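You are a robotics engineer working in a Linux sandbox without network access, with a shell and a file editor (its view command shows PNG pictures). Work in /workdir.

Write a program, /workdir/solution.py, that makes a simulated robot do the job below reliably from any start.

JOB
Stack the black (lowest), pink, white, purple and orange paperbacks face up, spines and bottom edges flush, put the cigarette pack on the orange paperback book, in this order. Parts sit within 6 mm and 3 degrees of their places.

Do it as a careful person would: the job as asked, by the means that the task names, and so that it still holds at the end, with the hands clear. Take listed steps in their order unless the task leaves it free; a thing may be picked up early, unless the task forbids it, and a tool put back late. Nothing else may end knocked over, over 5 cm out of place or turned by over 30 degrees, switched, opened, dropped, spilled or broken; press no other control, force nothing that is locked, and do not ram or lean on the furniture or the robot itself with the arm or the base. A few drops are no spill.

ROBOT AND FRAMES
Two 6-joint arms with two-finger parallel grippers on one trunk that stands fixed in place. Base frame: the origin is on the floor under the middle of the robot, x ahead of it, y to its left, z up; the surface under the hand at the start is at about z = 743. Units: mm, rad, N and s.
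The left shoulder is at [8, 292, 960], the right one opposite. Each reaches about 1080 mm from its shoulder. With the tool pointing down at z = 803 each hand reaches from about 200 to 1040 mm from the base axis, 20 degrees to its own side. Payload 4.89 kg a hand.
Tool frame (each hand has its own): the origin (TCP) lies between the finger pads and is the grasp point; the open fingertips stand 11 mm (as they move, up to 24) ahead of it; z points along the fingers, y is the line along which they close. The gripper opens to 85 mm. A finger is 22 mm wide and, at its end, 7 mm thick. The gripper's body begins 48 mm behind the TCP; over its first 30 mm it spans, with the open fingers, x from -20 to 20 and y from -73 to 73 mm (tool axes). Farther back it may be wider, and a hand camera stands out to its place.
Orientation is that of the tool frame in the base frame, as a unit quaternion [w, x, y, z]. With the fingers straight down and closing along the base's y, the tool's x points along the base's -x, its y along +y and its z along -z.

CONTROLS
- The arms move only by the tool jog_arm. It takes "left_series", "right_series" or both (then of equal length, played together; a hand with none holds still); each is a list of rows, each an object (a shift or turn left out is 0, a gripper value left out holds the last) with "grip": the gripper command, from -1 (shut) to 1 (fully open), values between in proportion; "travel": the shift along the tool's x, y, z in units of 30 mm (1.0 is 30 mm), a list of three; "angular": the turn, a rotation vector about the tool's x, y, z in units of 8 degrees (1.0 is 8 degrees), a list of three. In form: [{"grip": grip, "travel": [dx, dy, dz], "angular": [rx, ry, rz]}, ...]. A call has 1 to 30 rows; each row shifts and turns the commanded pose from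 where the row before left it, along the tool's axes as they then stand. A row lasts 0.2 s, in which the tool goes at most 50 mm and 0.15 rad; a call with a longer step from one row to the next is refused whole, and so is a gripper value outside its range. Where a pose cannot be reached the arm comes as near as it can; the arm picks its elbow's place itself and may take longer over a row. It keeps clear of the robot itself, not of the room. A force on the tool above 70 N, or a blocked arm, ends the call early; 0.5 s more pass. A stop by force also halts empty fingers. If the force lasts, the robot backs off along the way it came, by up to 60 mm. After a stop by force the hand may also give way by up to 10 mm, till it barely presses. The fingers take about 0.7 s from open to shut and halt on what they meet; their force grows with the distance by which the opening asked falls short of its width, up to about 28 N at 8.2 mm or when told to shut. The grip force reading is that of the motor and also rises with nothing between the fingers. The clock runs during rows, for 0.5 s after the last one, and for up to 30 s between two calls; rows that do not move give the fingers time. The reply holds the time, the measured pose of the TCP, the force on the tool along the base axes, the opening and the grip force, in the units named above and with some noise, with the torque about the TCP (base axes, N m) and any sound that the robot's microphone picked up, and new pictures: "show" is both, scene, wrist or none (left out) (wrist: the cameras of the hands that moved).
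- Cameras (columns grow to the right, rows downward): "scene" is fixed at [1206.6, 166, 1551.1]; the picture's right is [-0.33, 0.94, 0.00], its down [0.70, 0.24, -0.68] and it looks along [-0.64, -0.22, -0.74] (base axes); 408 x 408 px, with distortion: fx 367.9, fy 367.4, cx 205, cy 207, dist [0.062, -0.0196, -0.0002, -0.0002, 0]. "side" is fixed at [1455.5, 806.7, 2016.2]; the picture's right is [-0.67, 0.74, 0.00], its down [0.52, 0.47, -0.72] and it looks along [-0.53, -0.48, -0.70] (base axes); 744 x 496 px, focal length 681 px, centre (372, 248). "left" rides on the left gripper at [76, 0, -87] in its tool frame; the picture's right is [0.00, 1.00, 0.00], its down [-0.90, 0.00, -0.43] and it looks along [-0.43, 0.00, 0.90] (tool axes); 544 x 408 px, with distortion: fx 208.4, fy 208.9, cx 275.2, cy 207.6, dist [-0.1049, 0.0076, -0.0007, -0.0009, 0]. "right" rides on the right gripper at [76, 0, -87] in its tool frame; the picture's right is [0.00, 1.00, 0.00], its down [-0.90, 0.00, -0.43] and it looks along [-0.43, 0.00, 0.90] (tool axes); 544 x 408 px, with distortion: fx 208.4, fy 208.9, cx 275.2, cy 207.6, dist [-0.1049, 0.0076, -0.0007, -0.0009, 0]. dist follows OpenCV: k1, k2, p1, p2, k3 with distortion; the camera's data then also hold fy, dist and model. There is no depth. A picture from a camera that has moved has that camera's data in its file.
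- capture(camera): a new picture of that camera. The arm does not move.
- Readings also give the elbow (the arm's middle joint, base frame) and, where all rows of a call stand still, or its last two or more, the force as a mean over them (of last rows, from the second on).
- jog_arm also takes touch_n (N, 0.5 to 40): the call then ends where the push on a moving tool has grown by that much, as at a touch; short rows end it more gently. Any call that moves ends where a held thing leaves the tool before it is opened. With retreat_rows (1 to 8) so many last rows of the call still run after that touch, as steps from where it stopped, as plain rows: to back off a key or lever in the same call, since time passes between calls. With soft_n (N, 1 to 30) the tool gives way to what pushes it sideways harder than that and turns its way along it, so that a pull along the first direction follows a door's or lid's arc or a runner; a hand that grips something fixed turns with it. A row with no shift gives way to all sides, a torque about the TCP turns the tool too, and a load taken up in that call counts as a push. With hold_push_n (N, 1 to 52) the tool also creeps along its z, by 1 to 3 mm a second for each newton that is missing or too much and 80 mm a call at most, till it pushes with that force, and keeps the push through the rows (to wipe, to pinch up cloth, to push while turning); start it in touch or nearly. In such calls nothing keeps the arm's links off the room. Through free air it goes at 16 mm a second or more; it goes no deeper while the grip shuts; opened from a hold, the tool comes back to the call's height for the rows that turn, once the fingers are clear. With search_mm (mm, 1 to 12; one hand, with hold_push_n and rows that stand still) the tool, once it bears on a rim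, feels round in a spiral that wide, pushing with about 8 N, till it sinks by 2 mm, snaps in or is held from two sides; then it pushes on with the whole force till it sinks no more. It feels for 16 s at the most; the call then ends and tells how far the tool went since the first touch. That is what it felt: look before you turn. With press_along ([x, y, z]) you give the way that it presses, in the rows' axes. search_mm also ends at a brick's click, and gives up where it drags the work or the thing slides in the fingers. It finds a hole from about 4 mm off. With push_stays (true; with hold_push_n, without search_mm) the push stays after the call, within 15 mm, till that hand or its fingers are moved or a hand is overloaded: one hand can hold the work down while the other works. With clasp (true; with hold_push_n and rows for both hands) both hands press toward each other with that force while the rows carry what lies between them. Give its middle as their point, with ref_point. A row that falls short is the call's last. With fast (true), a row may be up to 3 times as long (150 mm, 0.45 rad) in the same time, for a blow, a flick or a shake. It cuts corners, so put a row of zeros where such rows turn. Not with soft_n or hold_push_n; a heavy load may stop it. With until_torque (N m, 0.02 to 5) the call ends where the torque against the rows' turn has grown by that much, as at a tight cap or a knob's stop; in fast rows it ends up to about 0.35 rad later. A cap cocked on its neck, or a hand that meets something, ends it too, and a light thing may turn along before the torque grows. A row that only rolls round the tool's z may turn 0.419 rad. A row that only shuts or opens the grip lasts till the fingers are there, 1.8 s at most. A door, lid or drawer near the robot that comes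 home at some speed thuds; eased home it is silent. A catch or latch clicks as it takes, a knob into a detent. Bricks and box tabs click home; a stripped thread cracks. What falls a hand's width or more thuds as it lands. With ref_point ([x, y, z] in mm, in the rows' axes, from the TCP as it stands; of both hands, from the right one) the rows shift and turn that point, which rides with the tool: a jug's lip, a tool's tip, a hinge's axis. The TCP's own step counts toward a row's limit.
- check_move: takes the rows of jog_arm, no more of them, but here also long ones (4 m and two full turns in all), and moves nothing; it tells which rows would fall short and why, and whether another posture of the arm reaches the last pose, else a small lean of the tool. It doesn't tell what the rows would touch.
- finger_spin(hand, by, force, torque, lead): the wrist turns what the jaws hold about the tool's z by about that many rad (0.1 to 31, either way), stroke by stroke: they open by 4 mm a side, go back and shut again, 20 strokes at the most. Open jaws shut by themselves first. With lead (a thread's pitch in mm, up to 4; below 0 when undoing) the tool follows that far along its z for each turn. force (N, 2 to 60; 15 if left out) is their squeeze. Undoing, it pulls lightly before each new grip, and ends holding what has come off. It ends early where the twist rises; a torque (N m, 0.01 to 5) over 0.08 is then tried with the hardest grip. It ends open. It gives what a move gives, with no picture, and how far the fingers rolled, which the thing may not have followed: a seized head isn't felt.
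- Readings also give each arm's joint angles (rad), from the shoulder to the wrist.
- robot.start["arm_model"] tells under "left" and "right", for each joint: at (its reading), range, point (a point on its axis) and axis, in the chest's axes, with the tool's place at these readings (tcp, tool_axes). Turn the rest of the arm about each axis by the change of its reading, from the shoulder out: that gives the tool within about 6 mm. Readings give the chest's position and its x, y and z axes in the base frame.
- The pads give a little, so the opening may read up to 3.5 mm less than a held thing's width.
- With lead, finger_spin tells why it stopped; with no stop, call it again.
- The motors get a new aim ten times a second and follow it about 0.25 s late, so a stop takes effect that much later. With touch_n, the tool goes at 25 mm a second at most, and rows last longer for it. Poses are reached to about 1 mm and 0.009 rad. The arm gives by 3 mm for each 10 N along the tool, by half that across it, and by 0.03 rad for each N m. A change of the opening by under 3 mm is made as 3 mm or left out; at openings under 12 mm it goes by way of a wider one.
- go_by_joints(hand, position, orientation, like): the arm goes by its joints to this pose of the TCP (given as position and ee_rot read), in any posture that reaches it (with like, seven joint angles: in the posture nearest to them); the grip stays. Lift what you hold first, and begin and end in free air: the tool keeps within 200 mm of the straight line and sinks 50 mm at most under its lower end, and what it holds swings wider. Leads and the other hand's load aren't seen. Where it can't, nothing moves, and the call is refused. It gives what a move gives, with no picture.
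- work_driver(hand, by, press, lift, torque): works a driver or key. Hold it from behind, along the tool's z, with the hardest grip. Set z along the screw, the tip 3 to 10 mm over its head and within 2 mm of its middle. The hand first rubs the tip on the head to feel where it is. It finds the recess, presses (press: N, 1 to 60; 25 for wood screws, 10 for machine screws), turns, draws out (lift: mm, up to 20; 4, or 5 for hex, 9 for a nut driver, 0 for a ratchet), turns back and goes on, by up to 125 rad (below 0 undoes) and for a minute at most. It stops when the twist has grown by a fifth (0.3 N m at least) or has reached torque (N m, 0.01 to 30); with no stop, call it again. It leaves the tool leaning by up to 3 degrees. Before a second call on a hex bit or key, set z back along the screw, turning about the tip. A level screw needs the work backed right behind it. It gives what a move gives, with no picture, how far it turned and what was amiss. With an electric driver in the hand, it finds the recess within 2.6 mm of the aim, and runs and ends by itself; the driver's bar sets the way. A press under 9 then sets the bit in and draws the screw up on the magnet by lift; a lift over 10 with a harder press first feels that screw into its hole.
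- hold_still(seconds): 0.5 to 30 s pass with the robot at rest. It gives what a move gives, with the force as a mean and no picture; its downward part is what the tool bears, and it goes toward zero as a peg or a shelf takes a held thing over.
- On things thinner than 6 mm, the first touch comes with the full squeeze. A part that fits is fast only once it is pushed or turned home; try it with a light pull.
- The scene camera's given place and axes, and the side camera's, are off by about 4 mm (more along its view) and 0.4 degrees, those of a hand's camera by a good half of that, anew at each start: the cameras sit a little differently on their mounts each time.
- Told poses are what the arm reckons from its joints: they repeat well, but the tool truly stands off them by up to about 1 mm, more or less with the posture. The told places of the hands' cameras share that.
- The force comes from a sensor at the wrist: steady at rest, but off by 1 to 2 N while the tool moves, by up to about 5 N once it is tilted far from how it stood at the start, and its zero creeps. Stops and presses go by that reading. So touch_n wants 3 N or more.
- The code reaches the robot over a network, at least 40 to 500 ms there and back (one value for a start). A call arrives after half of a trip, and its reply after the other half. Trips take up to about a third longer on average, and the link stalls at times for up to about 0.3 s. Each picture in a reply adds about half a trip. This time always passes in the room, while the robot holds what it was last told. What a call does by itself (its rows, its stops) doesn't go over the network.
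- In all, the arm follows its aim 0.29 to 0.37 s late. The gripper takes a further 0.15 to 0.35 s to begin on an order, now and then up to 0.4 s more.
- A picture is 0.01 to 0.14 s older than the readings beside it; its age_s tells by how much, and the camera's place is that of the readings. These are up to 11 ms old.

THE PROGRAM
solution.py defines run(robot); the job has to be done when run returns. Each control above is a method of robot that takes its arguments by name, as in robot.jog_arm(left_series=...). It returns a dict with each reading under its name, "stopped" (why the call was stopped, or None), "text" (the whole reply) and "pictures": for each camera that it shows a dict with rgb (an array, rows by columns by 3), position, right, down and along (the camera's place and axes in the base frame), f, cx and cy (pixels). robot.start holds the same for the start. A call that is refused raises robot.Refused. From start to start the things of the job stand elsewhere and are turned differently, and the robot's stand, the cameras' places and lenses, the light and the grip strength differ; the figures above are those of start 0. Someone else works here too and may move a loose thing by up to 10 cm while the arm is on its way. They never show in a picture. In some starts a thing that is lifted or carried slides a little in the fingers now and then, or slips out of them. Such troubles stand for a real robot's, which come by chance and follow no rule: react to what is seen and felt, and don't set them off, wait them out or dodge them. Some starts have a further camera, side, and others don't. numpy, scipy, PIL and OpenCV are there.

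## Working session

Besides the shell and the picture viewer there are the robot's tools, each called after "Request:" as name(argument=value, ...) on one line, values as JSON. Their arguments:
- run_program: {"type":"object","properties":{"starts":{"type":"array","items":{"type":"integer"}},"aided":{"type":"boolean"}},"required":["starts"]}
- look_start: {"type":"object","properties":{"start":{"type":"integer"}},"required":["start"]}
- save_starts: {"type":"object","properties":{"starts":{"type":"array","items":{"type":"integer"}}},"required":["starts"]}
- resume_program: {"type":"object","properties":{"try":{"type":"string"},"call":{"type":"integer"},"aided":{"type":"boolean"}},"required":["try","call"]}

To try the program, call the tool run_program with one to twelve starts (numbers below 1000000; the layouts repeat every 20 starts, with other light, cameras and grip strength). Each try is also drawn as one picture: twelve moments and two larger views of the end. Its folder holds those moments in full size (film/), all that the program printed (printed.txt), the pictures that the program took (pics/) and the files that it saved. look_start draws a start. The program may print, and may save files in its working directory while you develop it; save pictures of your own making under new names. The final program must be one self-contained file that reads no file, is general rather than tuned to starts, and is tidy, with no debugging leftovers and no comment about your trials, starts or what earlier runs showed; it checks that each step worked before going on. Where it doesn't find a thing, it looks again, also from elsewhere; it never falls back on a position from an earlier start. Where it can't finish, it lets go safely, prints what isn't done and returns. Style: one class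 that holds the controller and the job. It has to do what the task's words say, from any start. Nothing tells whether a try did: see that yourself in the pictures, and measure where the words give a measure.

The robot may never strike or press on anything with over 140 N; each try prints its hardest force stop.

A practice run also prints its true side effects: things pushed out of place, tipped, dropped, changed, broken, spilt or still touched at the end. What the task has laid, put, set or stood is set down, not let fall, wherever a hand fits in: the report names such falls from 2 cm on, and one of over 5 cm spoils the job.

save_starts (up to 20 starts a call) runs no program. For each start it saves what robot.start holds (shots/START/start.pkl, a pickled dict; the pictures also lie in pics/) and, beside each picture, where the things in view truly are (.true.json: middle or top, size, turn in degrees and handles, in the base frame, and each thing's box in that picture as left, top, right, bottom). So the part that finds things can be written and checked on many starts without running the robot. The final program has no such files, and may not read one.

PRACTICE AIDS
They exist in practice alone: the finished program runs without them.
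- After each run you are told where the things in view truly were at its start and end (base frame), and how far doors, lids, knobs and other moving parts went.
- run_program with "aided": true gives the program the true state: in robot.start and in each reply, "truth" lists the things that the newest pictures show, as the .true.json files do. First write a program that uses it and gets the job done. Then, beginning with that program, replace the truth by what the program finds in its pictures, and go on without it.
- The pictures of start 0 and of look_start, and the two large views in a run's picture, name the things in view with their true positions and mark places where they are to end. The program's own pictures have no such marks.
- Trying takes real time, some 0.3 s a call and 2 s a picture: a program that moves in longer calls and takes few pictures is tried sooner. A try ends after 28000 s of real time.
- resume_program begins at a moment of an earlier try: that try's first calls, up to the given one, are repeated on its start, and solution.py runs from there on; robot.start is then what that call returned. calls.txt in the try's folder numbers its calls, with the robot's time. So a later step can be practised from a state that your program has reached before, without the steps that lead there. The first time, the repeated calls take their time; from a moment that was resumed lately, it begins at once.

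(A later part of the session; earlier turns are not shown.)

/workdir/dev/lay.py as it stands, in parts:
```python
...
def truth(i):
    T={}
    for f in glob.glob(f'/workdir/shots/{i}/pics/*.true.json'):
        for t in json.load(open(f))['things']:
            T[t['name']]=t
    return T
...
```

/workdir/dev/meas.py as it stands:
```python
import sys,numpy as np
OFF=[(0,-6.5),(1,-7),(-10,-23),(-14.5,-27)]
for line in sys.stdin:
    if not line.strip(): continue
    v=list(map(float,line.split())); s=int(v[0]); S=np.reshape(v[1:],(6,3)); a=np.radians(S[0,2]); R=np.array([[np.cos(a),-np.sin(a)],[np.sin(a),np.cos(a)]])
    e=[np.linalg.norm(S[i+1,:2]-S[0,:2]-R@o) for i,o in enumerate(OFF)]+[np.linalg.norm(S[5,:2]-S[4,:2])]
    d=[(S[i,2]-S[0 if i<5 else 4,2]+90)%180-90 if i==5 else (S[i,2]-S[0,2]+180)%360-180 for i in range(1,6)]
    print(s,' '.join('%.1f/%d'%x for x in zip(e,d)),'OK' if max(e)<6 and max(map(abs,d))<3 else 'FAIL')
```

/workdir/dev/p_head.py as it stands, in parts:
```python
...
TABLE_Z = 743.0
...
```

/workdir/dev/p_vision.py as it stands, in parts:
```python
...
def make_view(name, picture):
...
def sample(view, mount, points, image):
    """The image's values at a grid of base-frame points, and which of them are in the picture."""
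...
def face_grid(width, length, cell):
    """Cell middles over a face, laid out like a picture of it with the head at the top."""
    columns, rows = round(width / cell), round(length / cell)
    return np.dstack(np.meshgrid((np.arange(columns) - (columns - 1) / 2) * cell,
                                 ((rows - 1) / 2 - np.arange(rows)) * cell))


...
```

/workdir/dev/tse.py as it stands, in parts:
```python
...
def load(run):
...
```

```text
truly, parts that move: cover of the black paperback book turns from 0 (shut) to 180 (open) degrees: -0 at the start, -0 to -0 on the way, -0 at the end; front half of the black paperback book turns from 0 (shut) to 180 (open) degrees: -0 at the start, -0 to -0 on the way, -0 at the end; cover of the purple paperback book turns from 0 (shut) to 180 (open) degrees: -0 at the start, -0 to -0 on the way, -0 at the end; front half of the purple paperback book turns from 0 (shut) to 180 (open) degrees: -0 at the start, -0 to -0 on the way, -0 at the end; cover of the pale pink paperback book turns from 0 (shut) to 180 (open) degrees: -0 at the start, -0 to -0 on the way, -0 at the end; front half of the pale pink paperback book turns from 0 (shut) to 180 (open) degrees: -0 at the start, -0 to -0 on the way, -0 at the end; cover of the orange paperback book turns from 0 (shut) to 180 (open) degrees: -0 at the start, -0 to -0 on the way, -0 at the end; front half of the orange paperback book turns from 0 (shut) to 180 (open) degrees: -0 at the start, -0 to -0 on the way, -0 at the end
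Stopped: there is no way to get the orange book to its place. Not in the stack: orange book, cigarette pack.

start 513: the program ran to its end; ended at 771 s after 327 calls; force stops 0; side effects: none; picture: runs/031_start513/film.png
truly, at the start (base frame, mm): black paperback book middle [824.0, -321.0, 755.0], turned 102.0 degrees; pale pink paperback book middle [756.0, -234.0, 745.0], turned 152.0 degrees; white paperback book middle [563.0, -90.0, 746.0], turned 149.0 degrees; purple paperback book middle [774.0, 79.0, 748.0], turned 177.0 degrees; orange paperback book middle [754.0, 348.0, 747.0], turned -102.0 degrees; cigarette pack middle [956.0, 62.0, 753.0], turned 115.0 degrees; cover of the orange paperback book middle [754.0, 348.0, 758.0], turned to -0.0 degrees (shut 0.0, open 180.0); front half of the orange paperback book middle [754.0, 348.0, 754.0], turned to -0.0 degrees (shut 0.0, open 180.0); cover of the purple paperback book middle [774.0, 79.0, 762.0], turned to -0.0 degrees (shut 0.0, open 180.0); front half of the purple paperback book middle [774.0, 79.0, 757.0], turned to -0.0 degrees (shut 0.0, open 180.0); cover of the white paperback book middle [563.0, -90.0, 754.0], turned to -0.0 degrees (shut 0.0, open 180.0); front half of the white paperback book middle [563.0, -90.0, 751.0], turned to -0.0 degrees (shut 0.0, open 180.0); cover of the pale pink paperback book middle [756.0, -234.0, 751.0], turned to -0.0 degrees (shut 0.0, open 180.0); front half of the pale pink paperback book middle [756.0, -234.0, 749.0], turned to -0.0 degrees (shut 0.0, open 180.0); cover of the black paperback book middle [825.0, -322.0, 771.0], turned to -0.0 degrees (shut 0.0, open 180.0); front half of the black paperback book middle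 [825.0, -321.0, 765.0], turned to -0.0 degrees (shut 0.0, open 180.0)
truly, at the end (base frame, mm): black paperback book middle [726.0, -160.0, 748.0], turned 160.0 degrees; pale pink paperback book middle [727.0, -155.0, 766.0], turned 160.0 degrees; white paperback book middle [728.0, -154.0, 776.0], turned 160.0 degrees; purple paperback book middle [745.0, -142.0, 790.0], turned 161.0 degrees; orange paperback book middle [748.0, -140.0, 809.0], turned 161.0 degrees; cigarette pack middle [748.0, -139.0, 831.0], turned 160.0 degrees; cigarette pack lid middle [734.0, -178.0, 834.0], turned to -0.0 degrees (shut 0.0, open 150.0); cover of the white paperback book middle [728.0, -154.0, 784.0], turned to -0.0 degrees (shut 0.0, open 180.0); front half of the white paperback book middle [728.0, -154.0, 781.0], turned to -0.0 degrees (shut 0.0, open 180.0); cover of the pale pink paperback book middle [727.0, -155.0, 772.0], turned to -0.0 degrees (shut 0.0, open 180.0); cover of the orange paperback book middle [748.0, -140.0, 820.0], turned to -0.0 degrees (shut 0.0, open 180.0); front half of the pale pink paperback book middle [727.0, -155.0, 770.0], turned to -0.0 degrees (shut 0.0, open 180.0); cover of the black paperback book middle [726.0, -160.0, 763.0], turned to -0.0 degrees (shut 0.0, open 180.0); front half of the orange paperback book middle [748.0, -140.0, 816.0], turned to -0.0 degrees (shut 0.0, open 180.0); cover of the purple paperback book middle [745.0, -142.0, 804.0], turned to -0.0 degrees (shut 0.0, open 180.0); front half of the black paperback book middle [726.0, -160.0, 758.0], turned to -0.0 degrees (shut 0.0, open 180.0)
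truly, parts that move: cover of the orange paperback book turns from 0 (shut) to 180 (open) degrees: -0 at the start, -0 to -0 on the way, -0 at the end; front half of the orange paperback book turns from 0 (shut) to 180 (open) degrees: -0 at the start, -0 to -0 on the way, -0 at the end; cover of the purple paperback book turns from 0 (shut) to 180 (open) degrees: -0 at the start, -0 to -0 on the way, -0 at the end; front half of the purple paperback book turns from 0 (shut) to 180 (open) degrees: -0 at the start, -0 to -0 on the way, -0 at the end; cover of the white paperback book turns from 0 (shut) to 180 (open) degrees: -0 at the start, -0 to -0 on the way, -0 at the end; front half of the white paperback book turns from 0 (shut) to 180 (open) degrees: -0 at the start, -0 to -0 on the way, -0 at the end; cover of the pale pink paperback book turns from 0 (shut) to 180 (open) degrees: -0 at the start, -0 to -0 on the way, -0 at the end; front half of the pale pink paperback book turns from 0 (shut) to 180 (open) degrees: -0 at the start, -0 to -0 on the way, -0 at the end

start 514: the program ran to its end; ended at 476 s after 271 calls; force stops 0; side effects: none; picture: runs/031_start514/film.png
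truly, at the start (base frame, mm): black paperback book middle [680.0, -389.0, 755.0], turned 101.0 degrees; pale pink paperback book middle [613.0, -300.0, 745.0], turned 151.0 degrees; white paperback book middle [488.0, -159.0, 746.0], turned 161.0 degrees; purple paperback book middle [712.0, 52.0, 748.0], turned 5.0 degrees; orange paperback book middle [648.0, 293.0, 747.0], turned 88.0 degrees; cigarette pack middle [878.0, 6.0, 753.0], turned 82.0 degrees; cover of the black paperback book middle [681.0, -389.0, 771.0], turned to -0.0 degrees (shut 0.0, open 180.0); front half of the black paperback book middle [680.0, -389.0, 765.0], turned to -0.0 degrees (shut 0.0, open 180.0); cover of the purple paperback book middle [712.0, 52.0, 762.0], turned to -0.0 degrees (shut 0.0, open 180.0); front half of the purple paperback book middle [712.0, 52.0, 757.0], turned to -0.0 degrees (shut 0.0, open 180.0); cover of the pale pink paperback book middle [613.0, -300.0, 751.0], turned to -0.0 degrees (shut 0.0, open 180.0); front half of the pale pink paperback book middle [613.0, -300.0, 749.0], turned to -0.0 degrees (shut 0.0, open 180.0); cover of the orange paperback book middle [648.0, 293.0, 758.0], turned to -0.0 degrees (shut 0.0, open 180.0); front half of the orange paperback book middle [648.0, 293.0, 754.0], turned to -0.0 degrees (shut 0.0, open 180.0); cover of the white paperback book middle [488.0, -159.0, 754.0], turned to -0.0 degrees (shut 0.0, open 180.0); front half of the white paperback book middle [488.0, -159.0, 751.0], turned to -0.0 degrees (shut 0.0, open 180.0)
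truly, at the end (base frame, mm): black paperback book middle [511.0, -130.0, 748.0], turned 146.0 degrees; pale pink paperback book middle [515.0, -125.0, 766.0], turned 146.0 degrees; white paperback book middle [514.0, -124.0, 776.0], turned 146.0 degrees; purple paperback book middle [533.0, -115.0, 790.0], turned 145.0 degrees; orange paperback book middle [538.0, -117.0, 809.0], turned 145.0 degrees; cigarette pack middle [539.0, -114.0, 831.0], turned 146.0 degrees; cigarette pack lid middle [515.0, -149.0, 834.0], turned to -0.0 degrees (shut 0.0, open 150.0); cover of the orange paperback book middle [538.0, -117.0, 820.0], turned to -0.0 degrees (shut 0.0, open 180.0); front half of the orange paperback book middle [538.0, -117.0, 816.0], turned to -0.0 degrees (shut 0.0, open 180.0); cover of the purple paperback book middle [533.0, -115.0, 804.0], turned to -0.0 degrees (shut 0.0, open 180.0); cover of the white paperback book middle [514.0, -124.0, 784.0], turned to -0.0 degrees (shut 0.0, open 180.0); front half of the purple paperback book middle [533.0, -115.0, 799.0], turned to -0.0 degrees (shut 0.0, open 180.0); front half of the white paperback book middle [514.0, -124.0, 781.0], turned to -0.0 degrees (shut 0.0, open 180.0); cover of the pale pink paperback book middle [515.0, -125.0, 772.0], turned to -0.0 degrees (shut 0.0, open 180.0); front half of the pale pink paperback book middle [515.0, -125.0, 770.0], turned to -0.0 degrees (shut 0.0, open 180.0); cover of the black paperback book middle [511.0, -130.0, 763.0], turned to -0.0 degrees (shut 0.0, open 180.0)
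truly, parts that move: cover of the black paperback book turns from 0 (shut) to 180 (open) degrees: -0 at the start, -0 to -0 on the way, -0 at the end; front half of the black paperback book turns from 0 (shut) to 180 (open) degrees: -0 at the start, -0 to -0 on the way, -0 at the end; cover of the purple paperback book turns from 0 (shut) to 180 (open) degrees: -0 at the start, -0 to -0 on the way, -0 at the end; front half of the purple paperback book turns from 0 (shut) to 180 (open) degrees: -0 at the start, -0 to -0 on the way, -0 at the end; cover of the pale pink paperback book turns from 0 (shut) to 180 (open) degrees: -0 at the start, -0 to -0 on the way, -0 at the end; front half of the pale pink paperback book turns from 0 (shut) to 180 (open) degrees: -0 at the start, -0 to -0 on the way, -0 at the end; cover of the orange paperback book turns from 0 (shut) to 180 (open) degrees: -0 at the start, -0 to -0 on the way, -0 at the end; front half of the orange paperback book turns from 0 (shut) to 180 (open) degrees: -0 at the start, -0 to -0 on the way, -0 at the end

start 515: the program ran to its end; ended at 663 s after 347 calls; force stops 0; side effects: none; picture: runs/031_start515/film.png
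truly, at the start (base frame, mm): black paperback book middle [776.0, -267.0, 755.0], turned 102.0 degrees; pale pink paperback book middle [707.0, -180.0, 745.0], turned 152.0 degrees; white paperback book middle [521.0, -47.0, 746.0], turned 155.0 degrees; purple paperback book middle [749.0, 174.0, 748.0], turned -88.0 degrees; orange paperback book middle [675.0, 365.0, 747.0], turned 172.0 degrees; cigarette pack middle [917.0, 32.0, 753.0], turned 40.0 degrees; cover of the purple paperback book middle [749.0, 174.0, 762.0], turned to -0.0 degrees (shut 0.0, open 180.0); front half of the purple paperback book middle [749.0, 174.0, 757.0], turned to -0.0 degrees (shut 0.0, open 180.0); cover of the orange paperback book middle [675.0, 365.0, 758.0], turned to -0.0 degrees (shut 0.0, open 180.0); front half of the orange paperback book middle [675.0, 365.0, 754.0], turned to -0.0 degrees (shut 0.0, open 180.0); cover of the black paperback book middle [777.0, -268.0, 771.0], turned to -0.0 degrees (shut 0.0, open 180.0); front half of the black paperback book middle [776.0, -268.0, 765.0], turned to -0.0 degrees (shut 0.0, open 180.0); cover of the pale pink paperback book middle [707.0, -180.0, 751.0], turned to -0.0 degrees (shut 0.0, open 180.0); front half of the pale pink paperback book middle [707.0, -180.0, 749.0], turned to -0.0 degrees (shut 0.0, open 180.0); cigarette pack lid middle [890.0, 64.0, 756.0], turned to -0.0 degrees (shut 0.0, open 150.0); cover of the yellow paperback book middle [852.0, 562.0, 775.0], turned to -0.0 degrees (shut 0.0, open 180.0)
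truly, at the end (base frame, mm): black paperback book middle [819.0, 80.0, 748.0], turned 165.0 degrees; pale pink paperback book middle [820.0, 86.0, 766.0], turned 166.0 degrees; white paperback book middle [819.0, 87.0, 776.0], turned 165.0 degrees; purple paperback book middle [834.0, 100.0, 790.0], turned 166.0 degrees; orange paperback book middle [841.0, 102.0, 809.0], turned 165.0 degrees; cigarette pack middle [841.0, 102.0, 831.0], turned 165.0 degrees; wooden book rack middle [605.0, 710.0, 808.0], turned 180.0 degrees
truly, parts that move: cover of the purple paperback book turns from 0 (shut) to 180 (open) degrees: -0 at the start, -0 to -0 on the way, -0 at the end; front half of the purple paperback book turns from 0 (shut) to 180 (open) degrees: -0 at the start, -0 to -0 on the way, -0 at the end; cover of the orange paperback book turns from 0 (shut) to 180 (open) degrees: -0 at the start, -0 to -0 on the way, -0 at the end; front half of the orange paperback book turns from 0 (shut) to 180 (open) degrees: -0 at the start, -0 to -0 on the way, -0 at the end; cover of the black paperback book turns from 0 (shut) to 180 (open) degrees: -0 at the start, -0 to -0 on the way, -0 at the end; front half of the black paperback book turns from 0 (shut) to 180 (open) degrees: -0 at the start, -0 to -0 on the way, -0 at the end; cover of the pale pink paperback book turns from 0 (shut) to 180 (open) degrees: -0 at the start, -0 to -0 on the way, -0 at the end; front half of the pale pink paperback book turns from 0 (shut) to 180 (open) degrees: -0 at the start, -0 to -0 on the way, -0 at the end

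start 518: the program ran to its end; ended at 547 s after 335 calls; force stops 0; side effects: none; picture: runs/031_start518/film.png
truly, at the start (base frame, mm): black paperback book middle [668.0, -282.0, 755.0], turned 103.0 degrees; pale pink paperback book middle [598.0, -195.0, 745.0], turned 153.0 degrees; white paperback book middle [410.0, -59.0, 746.0], turned 157.0 degrees; purple paperback book middle [588.0, 160.0, 748.0], turned 81.0 degrees; orange paperback book middle [644.0, 394.0, 747.0], turned -67.0 degrees; cigarette pack middle [766.0, 188.0, 753.0], turned -91.0 degrees; cover of the black paperback book middle [668.0, -282.0, 771.0], turned to -0.0 degrees (shut 0.0, open 180.0); cover of the purple paperback book middle [588.0, 160.0, 762.0], turned to -0.0 degrees (shut 0.0, open 180.0); front half of the black paperback book middle [668.0, -282.0, 765.0], turned to -0.0 degrees (shut 0.0, open 180.0); front half of the purple paperback book middle [588.0, 160.0, 757.0], turned to -0.0 degrees (shut 0.0, open 180.0); cover of the pale pink paperback book middle [598.0, -195.0, 751.0], turned to -0.0 degrees (shut 0.0, open 180.0); front half of the pale pink paperback book middle [598.0, -195.0, 749.0], turned to -0.0 degrees (shut 0.0, open 180.0); cover of the orange paperback book middle [644.0, 394.0, 758.0], turned to -0.0 degrees (shut 0.0, open 180.0); front half of the orange paperback book middle [644.0, 394.0, 754.0], turned to -0.0 degrees (shut 0.0, open 180.0); cover of the white paperback book middle [410.0, -59.0, 754.0], turned to -0.0 degrees (shut 0.0, open 180.0); front half of the white paperback book middle [410.0, -59.0, 751.0], turned to -0.0 degrees (shut 0.0, open 180.0)
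truly, at the end (base frame, mm): black paperback book middle [779.0, -20.0, 748.0], turned 60.0 degrees; pale pink paperback book middle [784.0, -25.0, 766.0], turned 60.0 degrees; white paperback book middle [785.0, -23.0, 776.0], turned 60.0 degrees; purple paperback book middle [792.0, -40.0, 790.0], turned 59.0 degrees; orange paperback book middle [793.0, -48.0, 809.0], turned 60.0 degrees; cigarette pack middle [794.0, -49.0, 831.0], turned 60.0 degrees; cover of the yellow paperback book middle [752.0, 562.0, 775.0], turned to -0.0 degrees (shut 0.0, open 180.0); wooden book rack middle [505.0, 710.0, 808.0], turned 180.0 degrees; front half of the yellow paperback book middle [752.0, 562.0, 772.0], turned to -0.0 degrees (shut 0.0, open 180.0); yellow paperback book middle [752.0, 562.0, 765.0], turned 86.0 degrees; cover of the blue paperback book middle [750.0, 565.0, 760.0], turned to -0.0 degrees (shut 0.0, open 180.0); front half of the blue paperback book middle [750.0, 565.0, 756.0], turned to -0.0 degrees (shut 0.0, open 180.0); blue paperback book middle [750.0, 565.0, 747.0], turned 94.0 degrees
truly, parts that move: cover of the black paperback book turns from 0 (shut) to 180 (open) degrees: -0 at the start, -0 to -0 on the way, -0 at the end; cover of the purple paperback book turns from 0 (shut) to 180 (open) degrees: -0 at the start, -0 to -0 on the way, -0 at the end; front half of the black paperback book turns from 0 (shut) to 180 (open) degrees: -0 at the start, -0 to -0 on the way, -0 at the end; front half of the purple paperback book turns from 0 (shut) to 180 (open) degrees: -0 at the start, -0 to -0 on the way, -0 at the end; cover of the pale pink paperback book turns from 0 (shut) to 180 (open) degrees: -0 at the start, -0 to -0 on the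 way, -0 at the end; front half of the pale pink paperback book turns from 0 (shut) to 180 (open) degrees: -0 at the start, -0 to -0 on the way, -0 at the end; cover of the orange paperback book turns from 0 (shut) to 180 (open) degrees: -0 at the start, -0 to -0 on the way, -0 at the end; front half of the orange paperback book turns from 0 (shut) to 180 (open) degrees: -0 at the start, -0 to -0 on the way, -0 at the end
```

```bash
cd /workdir && python3 dev/meas.py <<E
502 722 -71 139 727 -68 138 726 -66 139 745 -59 139 751 -62 139 753 -60 139
504 776 -209 -173 774 -203 -173 775 -203 -173 784 -185 -173 787 -181 -173 788 -181 -173
506 775 -88 150 778 -83 150 778 -80 150 795 -73 150 800 -73 149 801 -74 150
507 776 -4 44 779 -12 44 780 -10 44 783 -27 44 782 -33 45 784 -33 45
509 874 -139 -161 871 -131 -161 870 -132 -161 876 -113 -162 879 -108 -161 878 -107 -161
513 726 -160 160 727 -155 160 728 -154 160 745 -142 161 748 -140 161 748 -139 160
514 511 -130 146 515 -125 146 514 -124 146 533 -115 145 538 -117 145 539 -114 146
515 819 80 165 820 86 166 819 87 165 834 100 166 841 102 165 841 102 165
518 779 -20 60 784 -25 60 785 -23 60 792 -40 59 793 -48 60 794 -49 60
E
cp solution.py dev/sol_031.py; ls runs/031_start511 runs/031_start511/film; tail -25 runs/031_start511/calls.txt | cut -c1-160; cat dev/tp.py; cat dev/tp2.sh; cat dev/lay.py | head -40
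```

```text
502 2.0/-1 1.0/0 1.3/0 1.9/0 2.8/0 OK
504 1.3/0 1.2/0 0.9/0 0.6/0 1.0/0 OK
506 0.7/0 1.5/0 0.2/0 1.5/-1 1.4/1 OK
507 3.7/0 2.3/0 1.9/0 2.4/1 2.0/0 OK
509 2.1/0 1.0/0 1.0/-1 0.8/0 1.4/0 OK
513 1.7/0 1.1/0 1.7/1 1.0/1 1.0/-1 OK
514 0.5/0 0.4/0 1.7/-1 1.3/-1 3.2/1 OK
515 0.7/1 0.8/0 0.7/1 1.1/0 0.0/0 OK
518 1.9/0 0.7/0 1.9/-1 2.9/0 1.4/0 OK
runs/031_start511:
calls.txt
film
film.png
pics
printed.txt
solution.py

runs/031_start511/film:
00_0s.png
01_31s.png
02_79s.png
03_105s.png
04_129s.png
05_165s.png
06_225s.png
07_260s.png
08_308s.png
09_337s.png
10_424s.png
11_463s.png
190 411.9 s jog_arm
191 413.6 s jog_arm
192 415.5 s jog_arm
193 417.4 s jog_arm
194 419.4 s jog_arm
195 421.2 s jog_arm
196 423.2 s jog_arm
197 423.5 s capture
198 423.9 s capture
199 424.2 s capture
200 430.6 s jog_arm
201 434.7 s jog_arm
202 435.0 s capture
203 435.3 s capture
204 435.7 s capture
205 438.7 s jog_arm
206 441.4 s jog_arm
207 442.7 s jog_arm
208 450.1 s jog_arm
209 451.6 s jog_arm
210 453.9 s jog_arm
211 454.1 s capture
212 454.5 s capture
213 454.8 s capture
214 462.8 s jog_arm
import sys,pickle,time
for f in ('p_head.py','p_plan.py'): exec(open('/workdir/dev/'+f).read())
np.set_printoptions(precision=0,suppress=True,linewidth=200)
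L=pickle.load(open('/workdir/dev/layouts.pkl','rb'))
def sim(i,seed=0,verbose=False):
    rng=np.random.default_rng(seed*100+i); C,sp=L[i]; sp={n:s.copy() for n,s in sp.items()}
    if seed:
        d=np.r_[rng.uniform(-25,25,2),0]; C=C+d[:2]; sp={n:s+d for n,s in sp.items()}
        for n in ('purple','orange','pack','white'):
            for _ in range(20):
                s=sp[n]+[*rng.uniform(-40,40,2),rng.uniform(-3.14,3.14) if n!='white' else rng.uniform(-.2,.2)]
                if min(gap(outline(n,s),outline(m,sp[m])) for m in sp if m!=n)>5 and (n=='purple' or (n=='orange' and s[1]-C[1]<475 and (corners(n,s)-C)[:,0].min()>-215) or np.linalg.norm(s[:2]-C)<255): sp[n]=s; break
    pts=np.vstack([C+RIM[1]*unit(np.radians(np.arange(0,360,10)))]+[corners(n,sp[n]) for n in ('purple','orange')])
    area=work_area(C,{n:SimpleNamespace(spot=s) for n,s in sp.items()})
    moved=False; stack=[]; log=[]; t0=time.time(); tmax=0
    for it in range(30):
        if len(stack)==6: break
        lay={}
        for n in sp:
            lean=n=='black' and n not in stack and gap(outline(n,sp[n]),outline('pink',sp['pink']))<0
            lv=stack_level(n) if n in stack else (7 if lean else 0)
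            if lean and gap(boxes(sp[n],0,0),outline('pink',sp['pink']))<-25: lean,lv=False,9
            lay[n]=SimpleNamespace(spot=sp[n],box=outline(n,sp[n]),level=lv,top=lv+SIZES[n][2],leaning=lean,fixed=n in stack)
        lay['wall']=SimpleNamespace(box=boxes(np.array([C[0],C[1]+WORK_DEPTH+500,0]),1000,500),level=0,top=np.inf,leaning=False,fixed=True)
        n=(BOOKS+(PACK,))[len(stack)]
        t1=time.time(); r=next_step(n,lay,area,flush(n,sp['black'])); tmax=max(tmax,time.time()-t1)
        if r is None: log.append('FAIL '+n); break
        m,st=r
        if st is None: stack.append(m); log.append('site%s'%np.r_[sp[m][:2],np.degrees(sp[m][2])].round().astype(int)); continue
        if seed and not moved and rng.random()<0.15 and (m!='pink' or 'black' in stack):
            for _ in range(50):
                s=sp[m]+[*(rng.uniform(30,100)*unit(rng.uniform(0,6.3))),rng.uniform(-.3,.3)]
                if min(gap(outline(m,s),outline(k,sp[k])) for k in sp if k!=m)>3 and depth_inside(area,corners(m,s)).min()>0: break
            else: s=None
            if s is not None: moved=True; log.append('<%s moved %s>'%(m,(s-sp[m])[:2].round())); sp[m]=s; continue
        if st[0]=='push':
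            for w in st[2]:
                for k in sp:
                    if k!=m and k not in stack and k not in things_on(m,lay) and m not in things_on(k,lay):
                        g=gap(outline(m,w),outline(k,sp[k]))
                        if g<0:
                            c=[sp[k]+[*(-g*unit(a+q*QUARTER)),0] for a in (w[2],sp[k][2]) for q in range(4)]
                            sp[k]=max(c,key=lambda s:gap(outline(m,w),outline(k,s))); log[-1:]+=[] if log and log[-1]=='~'+k[:2] else ['~'+k[:2]]
            d=(st[2][-1]-sp[m])+[*rng.normal(0,2,2),0]; sp[m]=sp[m]+d+[0,0,rng.normal(0,.01)]; log.append('%s:%s%d%s'%(m[:2],st[1][0][0]+'oSiS'[st[1][1]],st[1][2],np.r_[d[:2],np.degrees(d[2])].round().astype(int)))
        else:
            a=lambda s:np.degrees(wrap(s[2]+st[1]*QUARTER-QUARTER))
            log.append('%s:%s%d'%(m[:2],st[0][0].upper(),st[1])+('(%d>%d)'%(a(sp[m]),a(st[2])) if m!=PACK else str(st[2][:2].round().astype(int)))); sp[m]=st[2]+[*rng.normal(0,.7,2),0]
            if st[0]=='stack': stack.append(m)
    ok=len(stack)==6
    if not ok: pickle.dump((n,lay,area),open(f'/tmp/fail_{i}_{seed}.pkl','wb'))
    if 1: print(i,seed,'OK' if ok else 'FAIL',len(log)-1,'%.0fs/%.0fs'%(time.time()-t0,tmax),' '.join(log),flush=True)
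    return ok,len(log)-1
if __name__=='__main__':
    seed=int(sys.argv[1]); ids=list(map(int,sys.argv[2:])) or range(20)
    R=[sim(i,seed,True if seed==0 or sys.argv[2:] else False) for i in ids]; print(sum(r[0] for r in R),np.mean([r[1] for r in R]))

def draw(lay,area,size=1):
    im=np.full((1000,700,3),255,'u1'); P=lambda p:np.int32(np.stack([p[...,0]-350+0*p[...,0],550-p[...,1]],-1))
    X,Y=np.meshgrid(np.arange(700)+350,550-np.arange(1000)); G=np.dstack([X,Y]).astype(float)
    im[depth_inside(area,G)>0]=225
    for b in BASES.values(): cv2.circle(im,tuple(map(int,P(b))),900,(0,150,0),1)
    col=dict(black=(0,0,0),pink=(200,150,255),white=(200,200,0),purple=(160,0,120),orange=(0,120,255),pack=(0,120,0))
    for n,t in without(lay,'wall').items():
        c=corners(n,t.spot)[[0,1,3,2]]; cv2.polylines(im,[P(c)],True,col[n],2); cv2.line(im,tuple(map(int,P(c[0]))),tuple(map(int,P(c[1]))),col[n],5)
    return im
export OMP_NUM_THREADS=1; for k in 0 1; do python3 tp.py $1 $(seq $k 2 19) > /tmp/tp$k.txt 2>&1 & done; wait; if grep -q Traceback /tmp/tp0.txt; then tail -8 /tmp/tp0.txt; else cat /tmp/tp[01].txt | sort -n; fi
import json,glob,pickle,sys
import numpy as np
def truth(i):
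    T={}
    for f in glob.glob(f'/workdir/shots/{i}/pics/*.true.json'):
        for t in json.load(open(f))['things']:
            T[t['name']]=t
    return T
if __name__=='__main__':
  for i in range(20):
    s=pickle.load(open(f'shots/{i}/start.pkl','rb'))
    T=truth(i)
    print('---',i,list(s['pictures']),'chest',s['chest position'],'L',s['left_position'],'R',s['right_position'], s['arm_model']['left']['point'][0], s['pictures']['scene']['position'], s['pictures']['scene']['rgb'].shape,s['pictures']['left']['rgb'].shape, s['pictures']['left']['f'])
    for n,t in T.items():
        if n.startswith('cover') or n.startswith('front half'): continue
        c=T.get('cover of the '+n)
        print('  ',n.ljust(28),t.get('centre'),t.get('size'),t.get('yaw'),t.get('tilt'),t.get('foot_top_z'), c and c['centre'][2])
```

View /workdir/runs/031_start511/film.png

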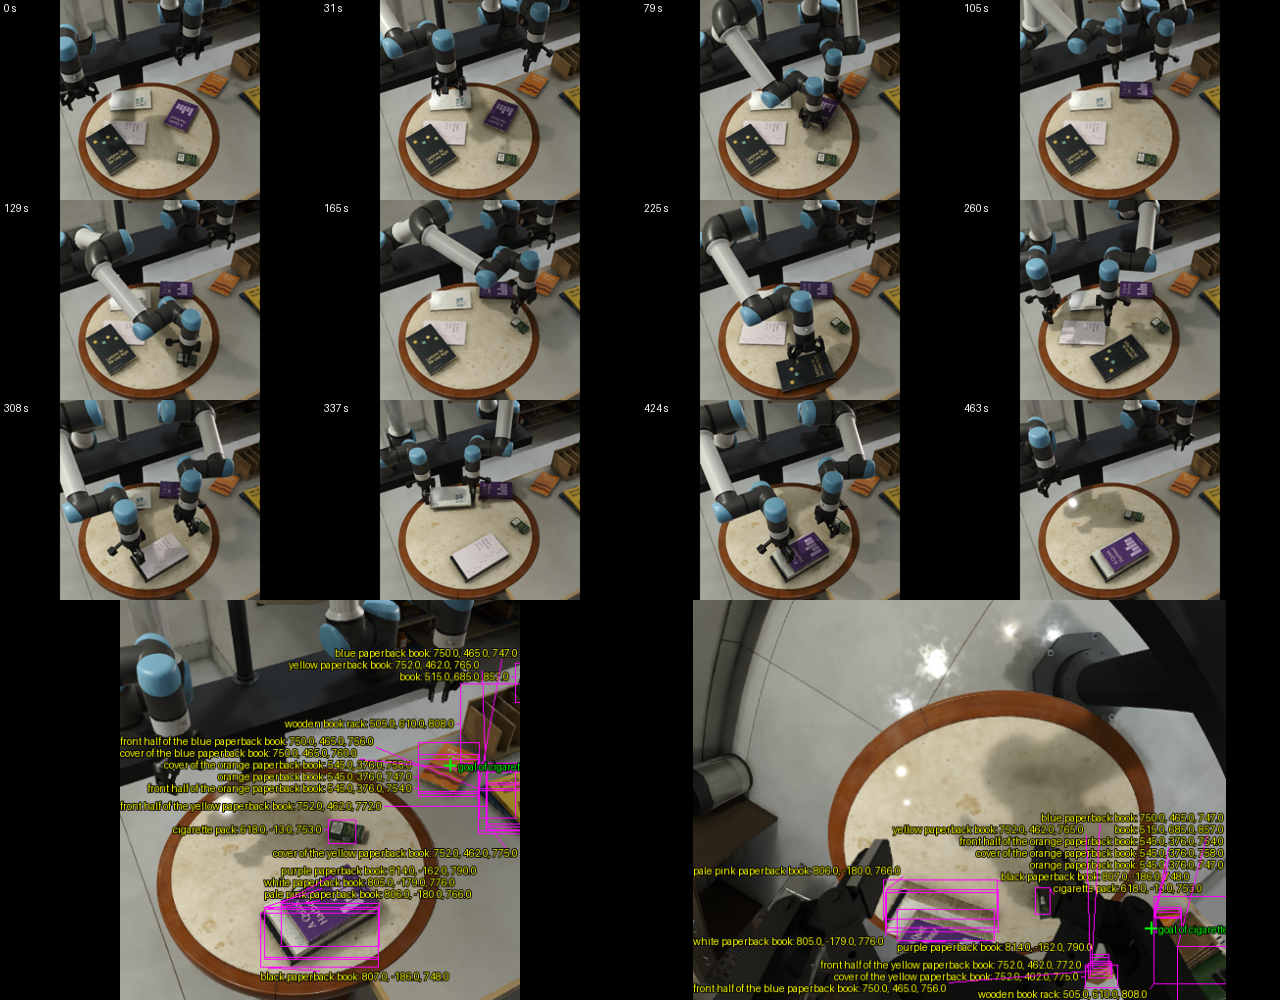

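```bash
cd /workdir && python3 - <<'P'
import sys,pickle,numpy as np
sys.path.insert(0,'dev')
from lay import truth
L=pickle.load(open('dev/layouts.pkl','rb'))
seen={}
for i in range(20):
    T=truth(i); C,sp=L[i]
    print(i,'table',C.round(),'orange rel',(sp['orange'][:2]-C).round(),round(np.degrees(sp['orange'][2])),end=' | ')
    for n,t in T.items():
        if n in('wooden book rack','book','yellow paperback book','blue paperback book'): print(n[:6],(np.array(t['centre'][:2])-C).round(),end=' ')
        if not(n.startswith('cover') or n.startswith('front')): seen[n]=(t.get('centre'),t.get('size'),t.get('yaw'),t.get('foot_top_z'),C.round())
    print()
for n,v in seen.items(): print(n,v)
P
ls runs/031_start511/pics | tail -8
```

```text
0 table [ 632. -204.] orange rel [ -3. 421.] 67 | 
1 table [588. -56.] orange rel [-63. 447.] -87 | 
2 table [684. -48.] orange rel [-104.  461.] -144 | 
3 table [628.  -8.] orange rel [-47. 405.] 126 | 
4 table [ 636. -156.] orange rel [-33. 451.] 72 | 
5 table [688. -56.] orange rel [-29. 448.] 83 | 
6 table [784.  -8.] orange rel [ 26. 441.] -6 | 
7 table [680.  -8.] orange rel [ -7. 424.] -145 | 
8 table [ 636. -108.] orange rel [-68. 451.] 179 | 
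9 table [ 736. -160.] orange rel [-81. 479.] 168 | 
10 table [ 632. -104.] orange rel [-117.  466.] -90 | 
11 table [ 636. -156.] orange rel [-115.  469.] 29 | 
12 table [ 632. -156.] orange rel [-103.  471.] -17 | 
13 table [ 784. -104.] orange rel [-30. 452.] -102 | 
14 table [ 688. -156.] orange rel [-40. 449.] 88 | 
15 table [736. -56.] orange rel [-61. 421.] 172 | 
16 table [ 584. -156.] orange rel [-93. 464.] -85 | 
17 table [ 640. -108.] orange rel [ -6. 418.] -92 | 
18 table [636. -52.] orange rel [  8. 446.] -67 | 
19 table [588.  -8.] orange rel [  6. 451.] 71 | 
black paperback book ([583.0, -240.0, 755.0], [140.0, 232.0, 10.0], 97.0, [743.0, 768.0], array([588.,  -8.]))
pale pink paperback book ([523.0, -147.0, 745.0], [140.0, 219.0, 4.0], 147.0, [743.0, 747.0], array([588.,  -8.]))
white paperback book ([391.0, 2.0, 746.0], [142.0, 218.0, 6.0], 163.0, [743.0, 749.0], array([588.,  -8.]))
purple paperback book ([520.0, 234.0, 748.0], [120.0, 186.0, 10.0], 102.0, [743.0, 753.0], array([588.,  -8.]))
orange paperback book ([594.0, 443.0, 747.0], [111.0, 178.0, 8.0], 71.0, [743.0, 751.0], array([588.,  -8.]))
cigarette pack ([733.0, 100.0, 753.0], [46.0, 76.0, 21.0], -39.0, [743.0, 764.0], array([588.,  -8.]))
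cigarette pack lid ([760.0, 132.0, 756.0], None, None, None, array([588.,  -8.]))
225_scene.json
225_scene.png
232_left.json
232_left.png
233_right.json
233_right.png
234_scene.json
234_scene.png
```

```bash
cd /workdir && grep -l "rack" shots/*/pics/*.true.json | head -5; python3 - <<'P'
import json,glob
seen={}
for f in glob.glob('/workdir/shots/*/pics/*.true.json')+glob.glob('/workdir/start0/pics/*.true.json')+glob.glob('/workdir/runs/*/**/*.true.json',recursive=True):
    for t in json.load(open(f))['things']: seen[t['name']]=(f,t)
for n,v in seen.items():
    if not(n.startswith('cover') or n.startswith('front')): print(n,v)
P
cat dev/ortho.py | head -50; cat runs/031_start511/pics/232_left.json
```

```text
black paperback book ('/workdir/shots/1/pics/000_left.true.json', {'name': 'black paperback book', 'centre': [578.0, -283.0, 755.0], 'size': [140.0, 232.0, 10.0], 'yaw': 104.0, 'tilt': 3, 'foot_top_z': [743.0, 768.0], 'box': [12, 81, 86, 195]})
pale pink paperback book ('/workdir/shots/1/pics/000_left.true.json', {'name': 'pale pink paperback book', 'centre': [506.0, -199.0, 745.0], 'size': [140.0, 219.0, 4.0], 'yaw': 154.0, 'tilt': 0, 'foot_top_z': [743.0, 747.0], 'box': [5, 49, 107, 174]})
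white paperback book ('/workdir/shots/1/pics/000_left.true.json', {'name': 'white paperback book', 'centre': [411.0, -42.0, 746.0], 'size': [142.0, 218.0, 6.0], 'yaw': 161.0, 'tilt': 0, 'foot_top_z': [743.0, 749.0], 'box': [148, 29, 164, 111]})
purple paperback book ('/workdir/shots/1/pics/000_left.true.json', {'name': 'purple paperback book', 'centre': [522.0, 209.0, 748.0], 'size': [120.0, 186.0, 10.0], 'yaw': -84.0, 'tilt': 0, 'foot_top_z': [743.0, 753.0]})
orange paperback book ('/workdir/shots/1/pics/000_left.true.json', {'name': 'orange paperback book', 'centre': [525.0, 391.0, 747.0], 'size': [111.0, 178.0, 8.0], 'yaw': -87.0, 'tilt': 0, 'foot_top_z': [743.0, 751.0], 'box': [307, 62, 312, 164]})
cigarette pack ('/workdir/shots/1/pics/000_left.true.json', {'name': 'cigarette pack', 'centre': [764.0, -20.0, 753.0], 'size': [46.0, 76.0, 21.0], 'yaw': 65.0, 'tilt': 0, 'foot_top_z': [743.0, 764.0], 'box': [135, 218, 165, 248]})
cigarette pack lid ('/workdir/shots/16/pics/000_left.true.json', {'name': 'cigarette pack lid', 'centre': [756.0, -99.0, 756.0], 'handles': [[763.0, -102.0, 764.0]], 'moves': 'turns', 'axis': [-0.4, -0.92, 0.0], 'pivot': [760.0, -100.0, 743.0], 'now': -0.0, 'shut_open': [0.0, 150.0], 'box': [157, 228, 187, 252]})
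import sys,pickle
for f in ('p_head.py','p_vision.py'): exec(open('/workdir/dev/'+f).read())
L=pickle.load(open('layouts.pkl','rb')); ims=[]
for i in range(20):
    s=pickle.load(open(f'../shots/{i}/start.pkl','rb')); p=s['pictures']
    if 'side' not in p: continue
    v=make_view('side',p['side']); C=L[i][0]
    g=face_grid(900,800,2)+[C[0],C[1]+600]
    im,ins=sample(v,np.zeros(6),np.dstack([g,np.full(g.shape[:2],TABLE_Z)]),v.rgb); im=np.ascontiguousarray(np.clip(im*1.2,0,255).astype('u1')[...,::-1])
    for y in range(300,1000,100): cv2.line(im,(0,200-(y-600)//2),(450,200-(y-600)//2),(0,255,0),1); cv2.putText(im,str(y),(0,200-(y-600)//2),0,.4,(0,255,0))
    for x in range(-400,500,100): cv2.line(im,(225+x//2,0),(225+x//2,400),(0,255,0) if x else (0,0,255),1)
    cv2.putText(im,str(i),(400,390),0,.8,(0,0,255),2); ims.append(im)
print(len(ims)); ims=ims[:8]; ims+=[ims[0]*0]*(8-len(ims))
cv2.imwrite('m.png',np.vstack([np.hstack(ims[:4]),np.hstack(ims[4:8])]))
{"position": [605.5, -11.1, 971.3], "right": [-0.7568, 0.6536, 0.0032], "down": [0.5911, 0.6823, 0.4302], "along": [0.279, 0.3274, -0.9027], "f": 208.4, "cx": 275.2, "cy": 207.6, "fy": 208.9, "dist": [-0.1049, 0.0076, -0.0007, -0.0009, 0], "model": "radial", "age_s": 0.021}
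```

View /workdir/runs/031_start511/pics/232_left.png

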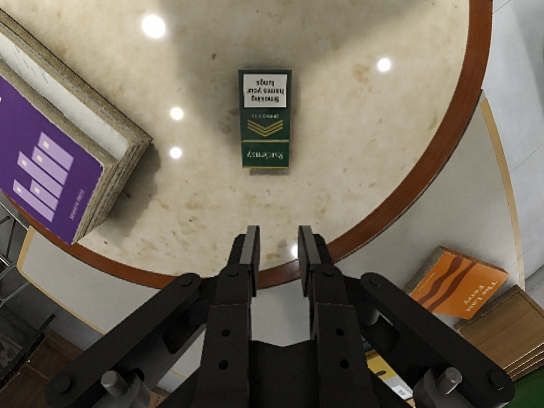

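```bash
cd /workdir/dev && cat > ortho2.py <<'P'
import sys,pickle,json,glob
for f in ('p_head.py','p_vision.py'): exec(open('/workdir/dev/'+f).read())
run=sys.argv[1]; C=np.array([636,-156.]); ims=[]
def load(n):
    f=glob.glob(f'{run}/pics/{n:03d}_*.json')[0]; p=json.load(open(f)); p['rgb']=cv2.imread(f[:-4]+'png')[...,::-1]; return make_view(f.split('_')[-1][:-5],p)
fs=sorted(glob.glob(f'{run}/pics/*.json'))
for f in fs:
    p=json.load(open(f))
    if 'left' in f and p['position'][1]>150: print(f[-14:],p['position'],p['along'])
for n in map(int,sys.argv[2:]):
    v=load(n)
    g=face_grid(800,700,1.6)+[C[0],C[1]+600]
    im,ins=sample(v,np.zeros(6),np.dstack([g,np.full(g.shape[:2],TABLE_Z)]),v.rgb); im=np.ascontiguousarray((np.clip(im*1.2,0,255)*ins[...,None]).astype('u1')[...,::-1])
    H,W=im.shape[:2]
    for y in range(300,1000,100): r=int(H/2-(y-600)/1.6); cv2.line(im,(0,r),(W,r),(0,255,0),1); cv2.putText(im,str(y),(0,r),0,.4,(0,255,0))
    for x in range(-400,500,100): c=int(W/2+x/1.6); cv2.line(im,(c,0),(c,H),(0,255,0) if x else (0,0,255),1)
    cv2.putText(im,str(n),(400,420),0,.8,(0,0,255),2); ims.append(im)
if ims:
    ims+=[ims[0]*0]*(-len(ims)%3)
    cv2.imwrite('m.png',np.vstack([np.hstack(ims[k:k+3]) for k in range(0,len(ims),3)]))
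P
python3 ortho2.py ../runs/031_start511; ls ../runs/031_start511/pics | grep png | head -24 | tr '\n' ' '
```

```text
/002_left.json [484.0, 249.9, 1137.5] [0.4306, 0.0001, -0.9025]
/007_left.json [700.1, 204.5, 1086.2] [0.0028, -0.431, -0.9024]
/011_left.json [665.0, 237.5, 1087.9] [-0.3724, -0.2154, -0.9027]
/019_left.json [523.1, 182.5, 968.2] [0.277, -0.3766, -0.884]
/023_left.json [522.9, 182.6, 883.1] [0.2764, -0.3767, -0.8842]
/032_left.json [527.1, 175.6, 869.0] [0.2727, -0.3618, -0.8915]
/050_left.json [553.2, 263.3, 968.6] [-0.2325, -0.4051, -0.8842]
/056_left.json [407.0, 392.1, 1059.4] [0.3588, -0.2443, -0.9008]
/060_left.json [406.6, 392.4, 1060.0] [0.3589, -0.2442, -0.9009]
/076_left.json [406.6, 392.5, 1060.0] [0.3589, -0.2443, -0.9009]
/082_left.json [407.0, 392.3, 1059.8] [0.3588, -0.2443, -0.901]
/095_left.json [407.0, 392.3, 1059.8] [0.3589, -0.2443, -0.9009]
/100_left.json [406.4, 391.8, 1060.7] [0.3518, -0.2408, -0.9046]
/110_left.json [406.4, 391.7, 1060.7] [0.3517, -0.2408, -0.9046]
/189_left.json [555.0, 263.7, 967.2] [-0.2389, -0.4126, -0.879]
/193_left.json [556.2, 263.1, 884.5] [-0.2353, -0.3992, -0.8862]
/202_left.json [550.5, 257.5, 871.7] [-0.2233, -0.3932, -0.8919]
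000_left.png 000_right.png 000_scene.png 000_side.png 002_left.png 003_right.png 004_scene.png 007_left.png 008_right.png 009_scene.png 011_left.png 012_right.png 013_scene.png 019_left.png 020_right.png 021_scene.png 023_left.png 025_right.png 032_left.png 033_right.png 034_scene.png 050_left.png 051_right.png 052_scene.png 
```

```bash
cd /workdir/dev && python3 ortho2.py ../runs/031_start511 2 7 11 56 234 4 >/dev/null
```

```text
(no output)
```

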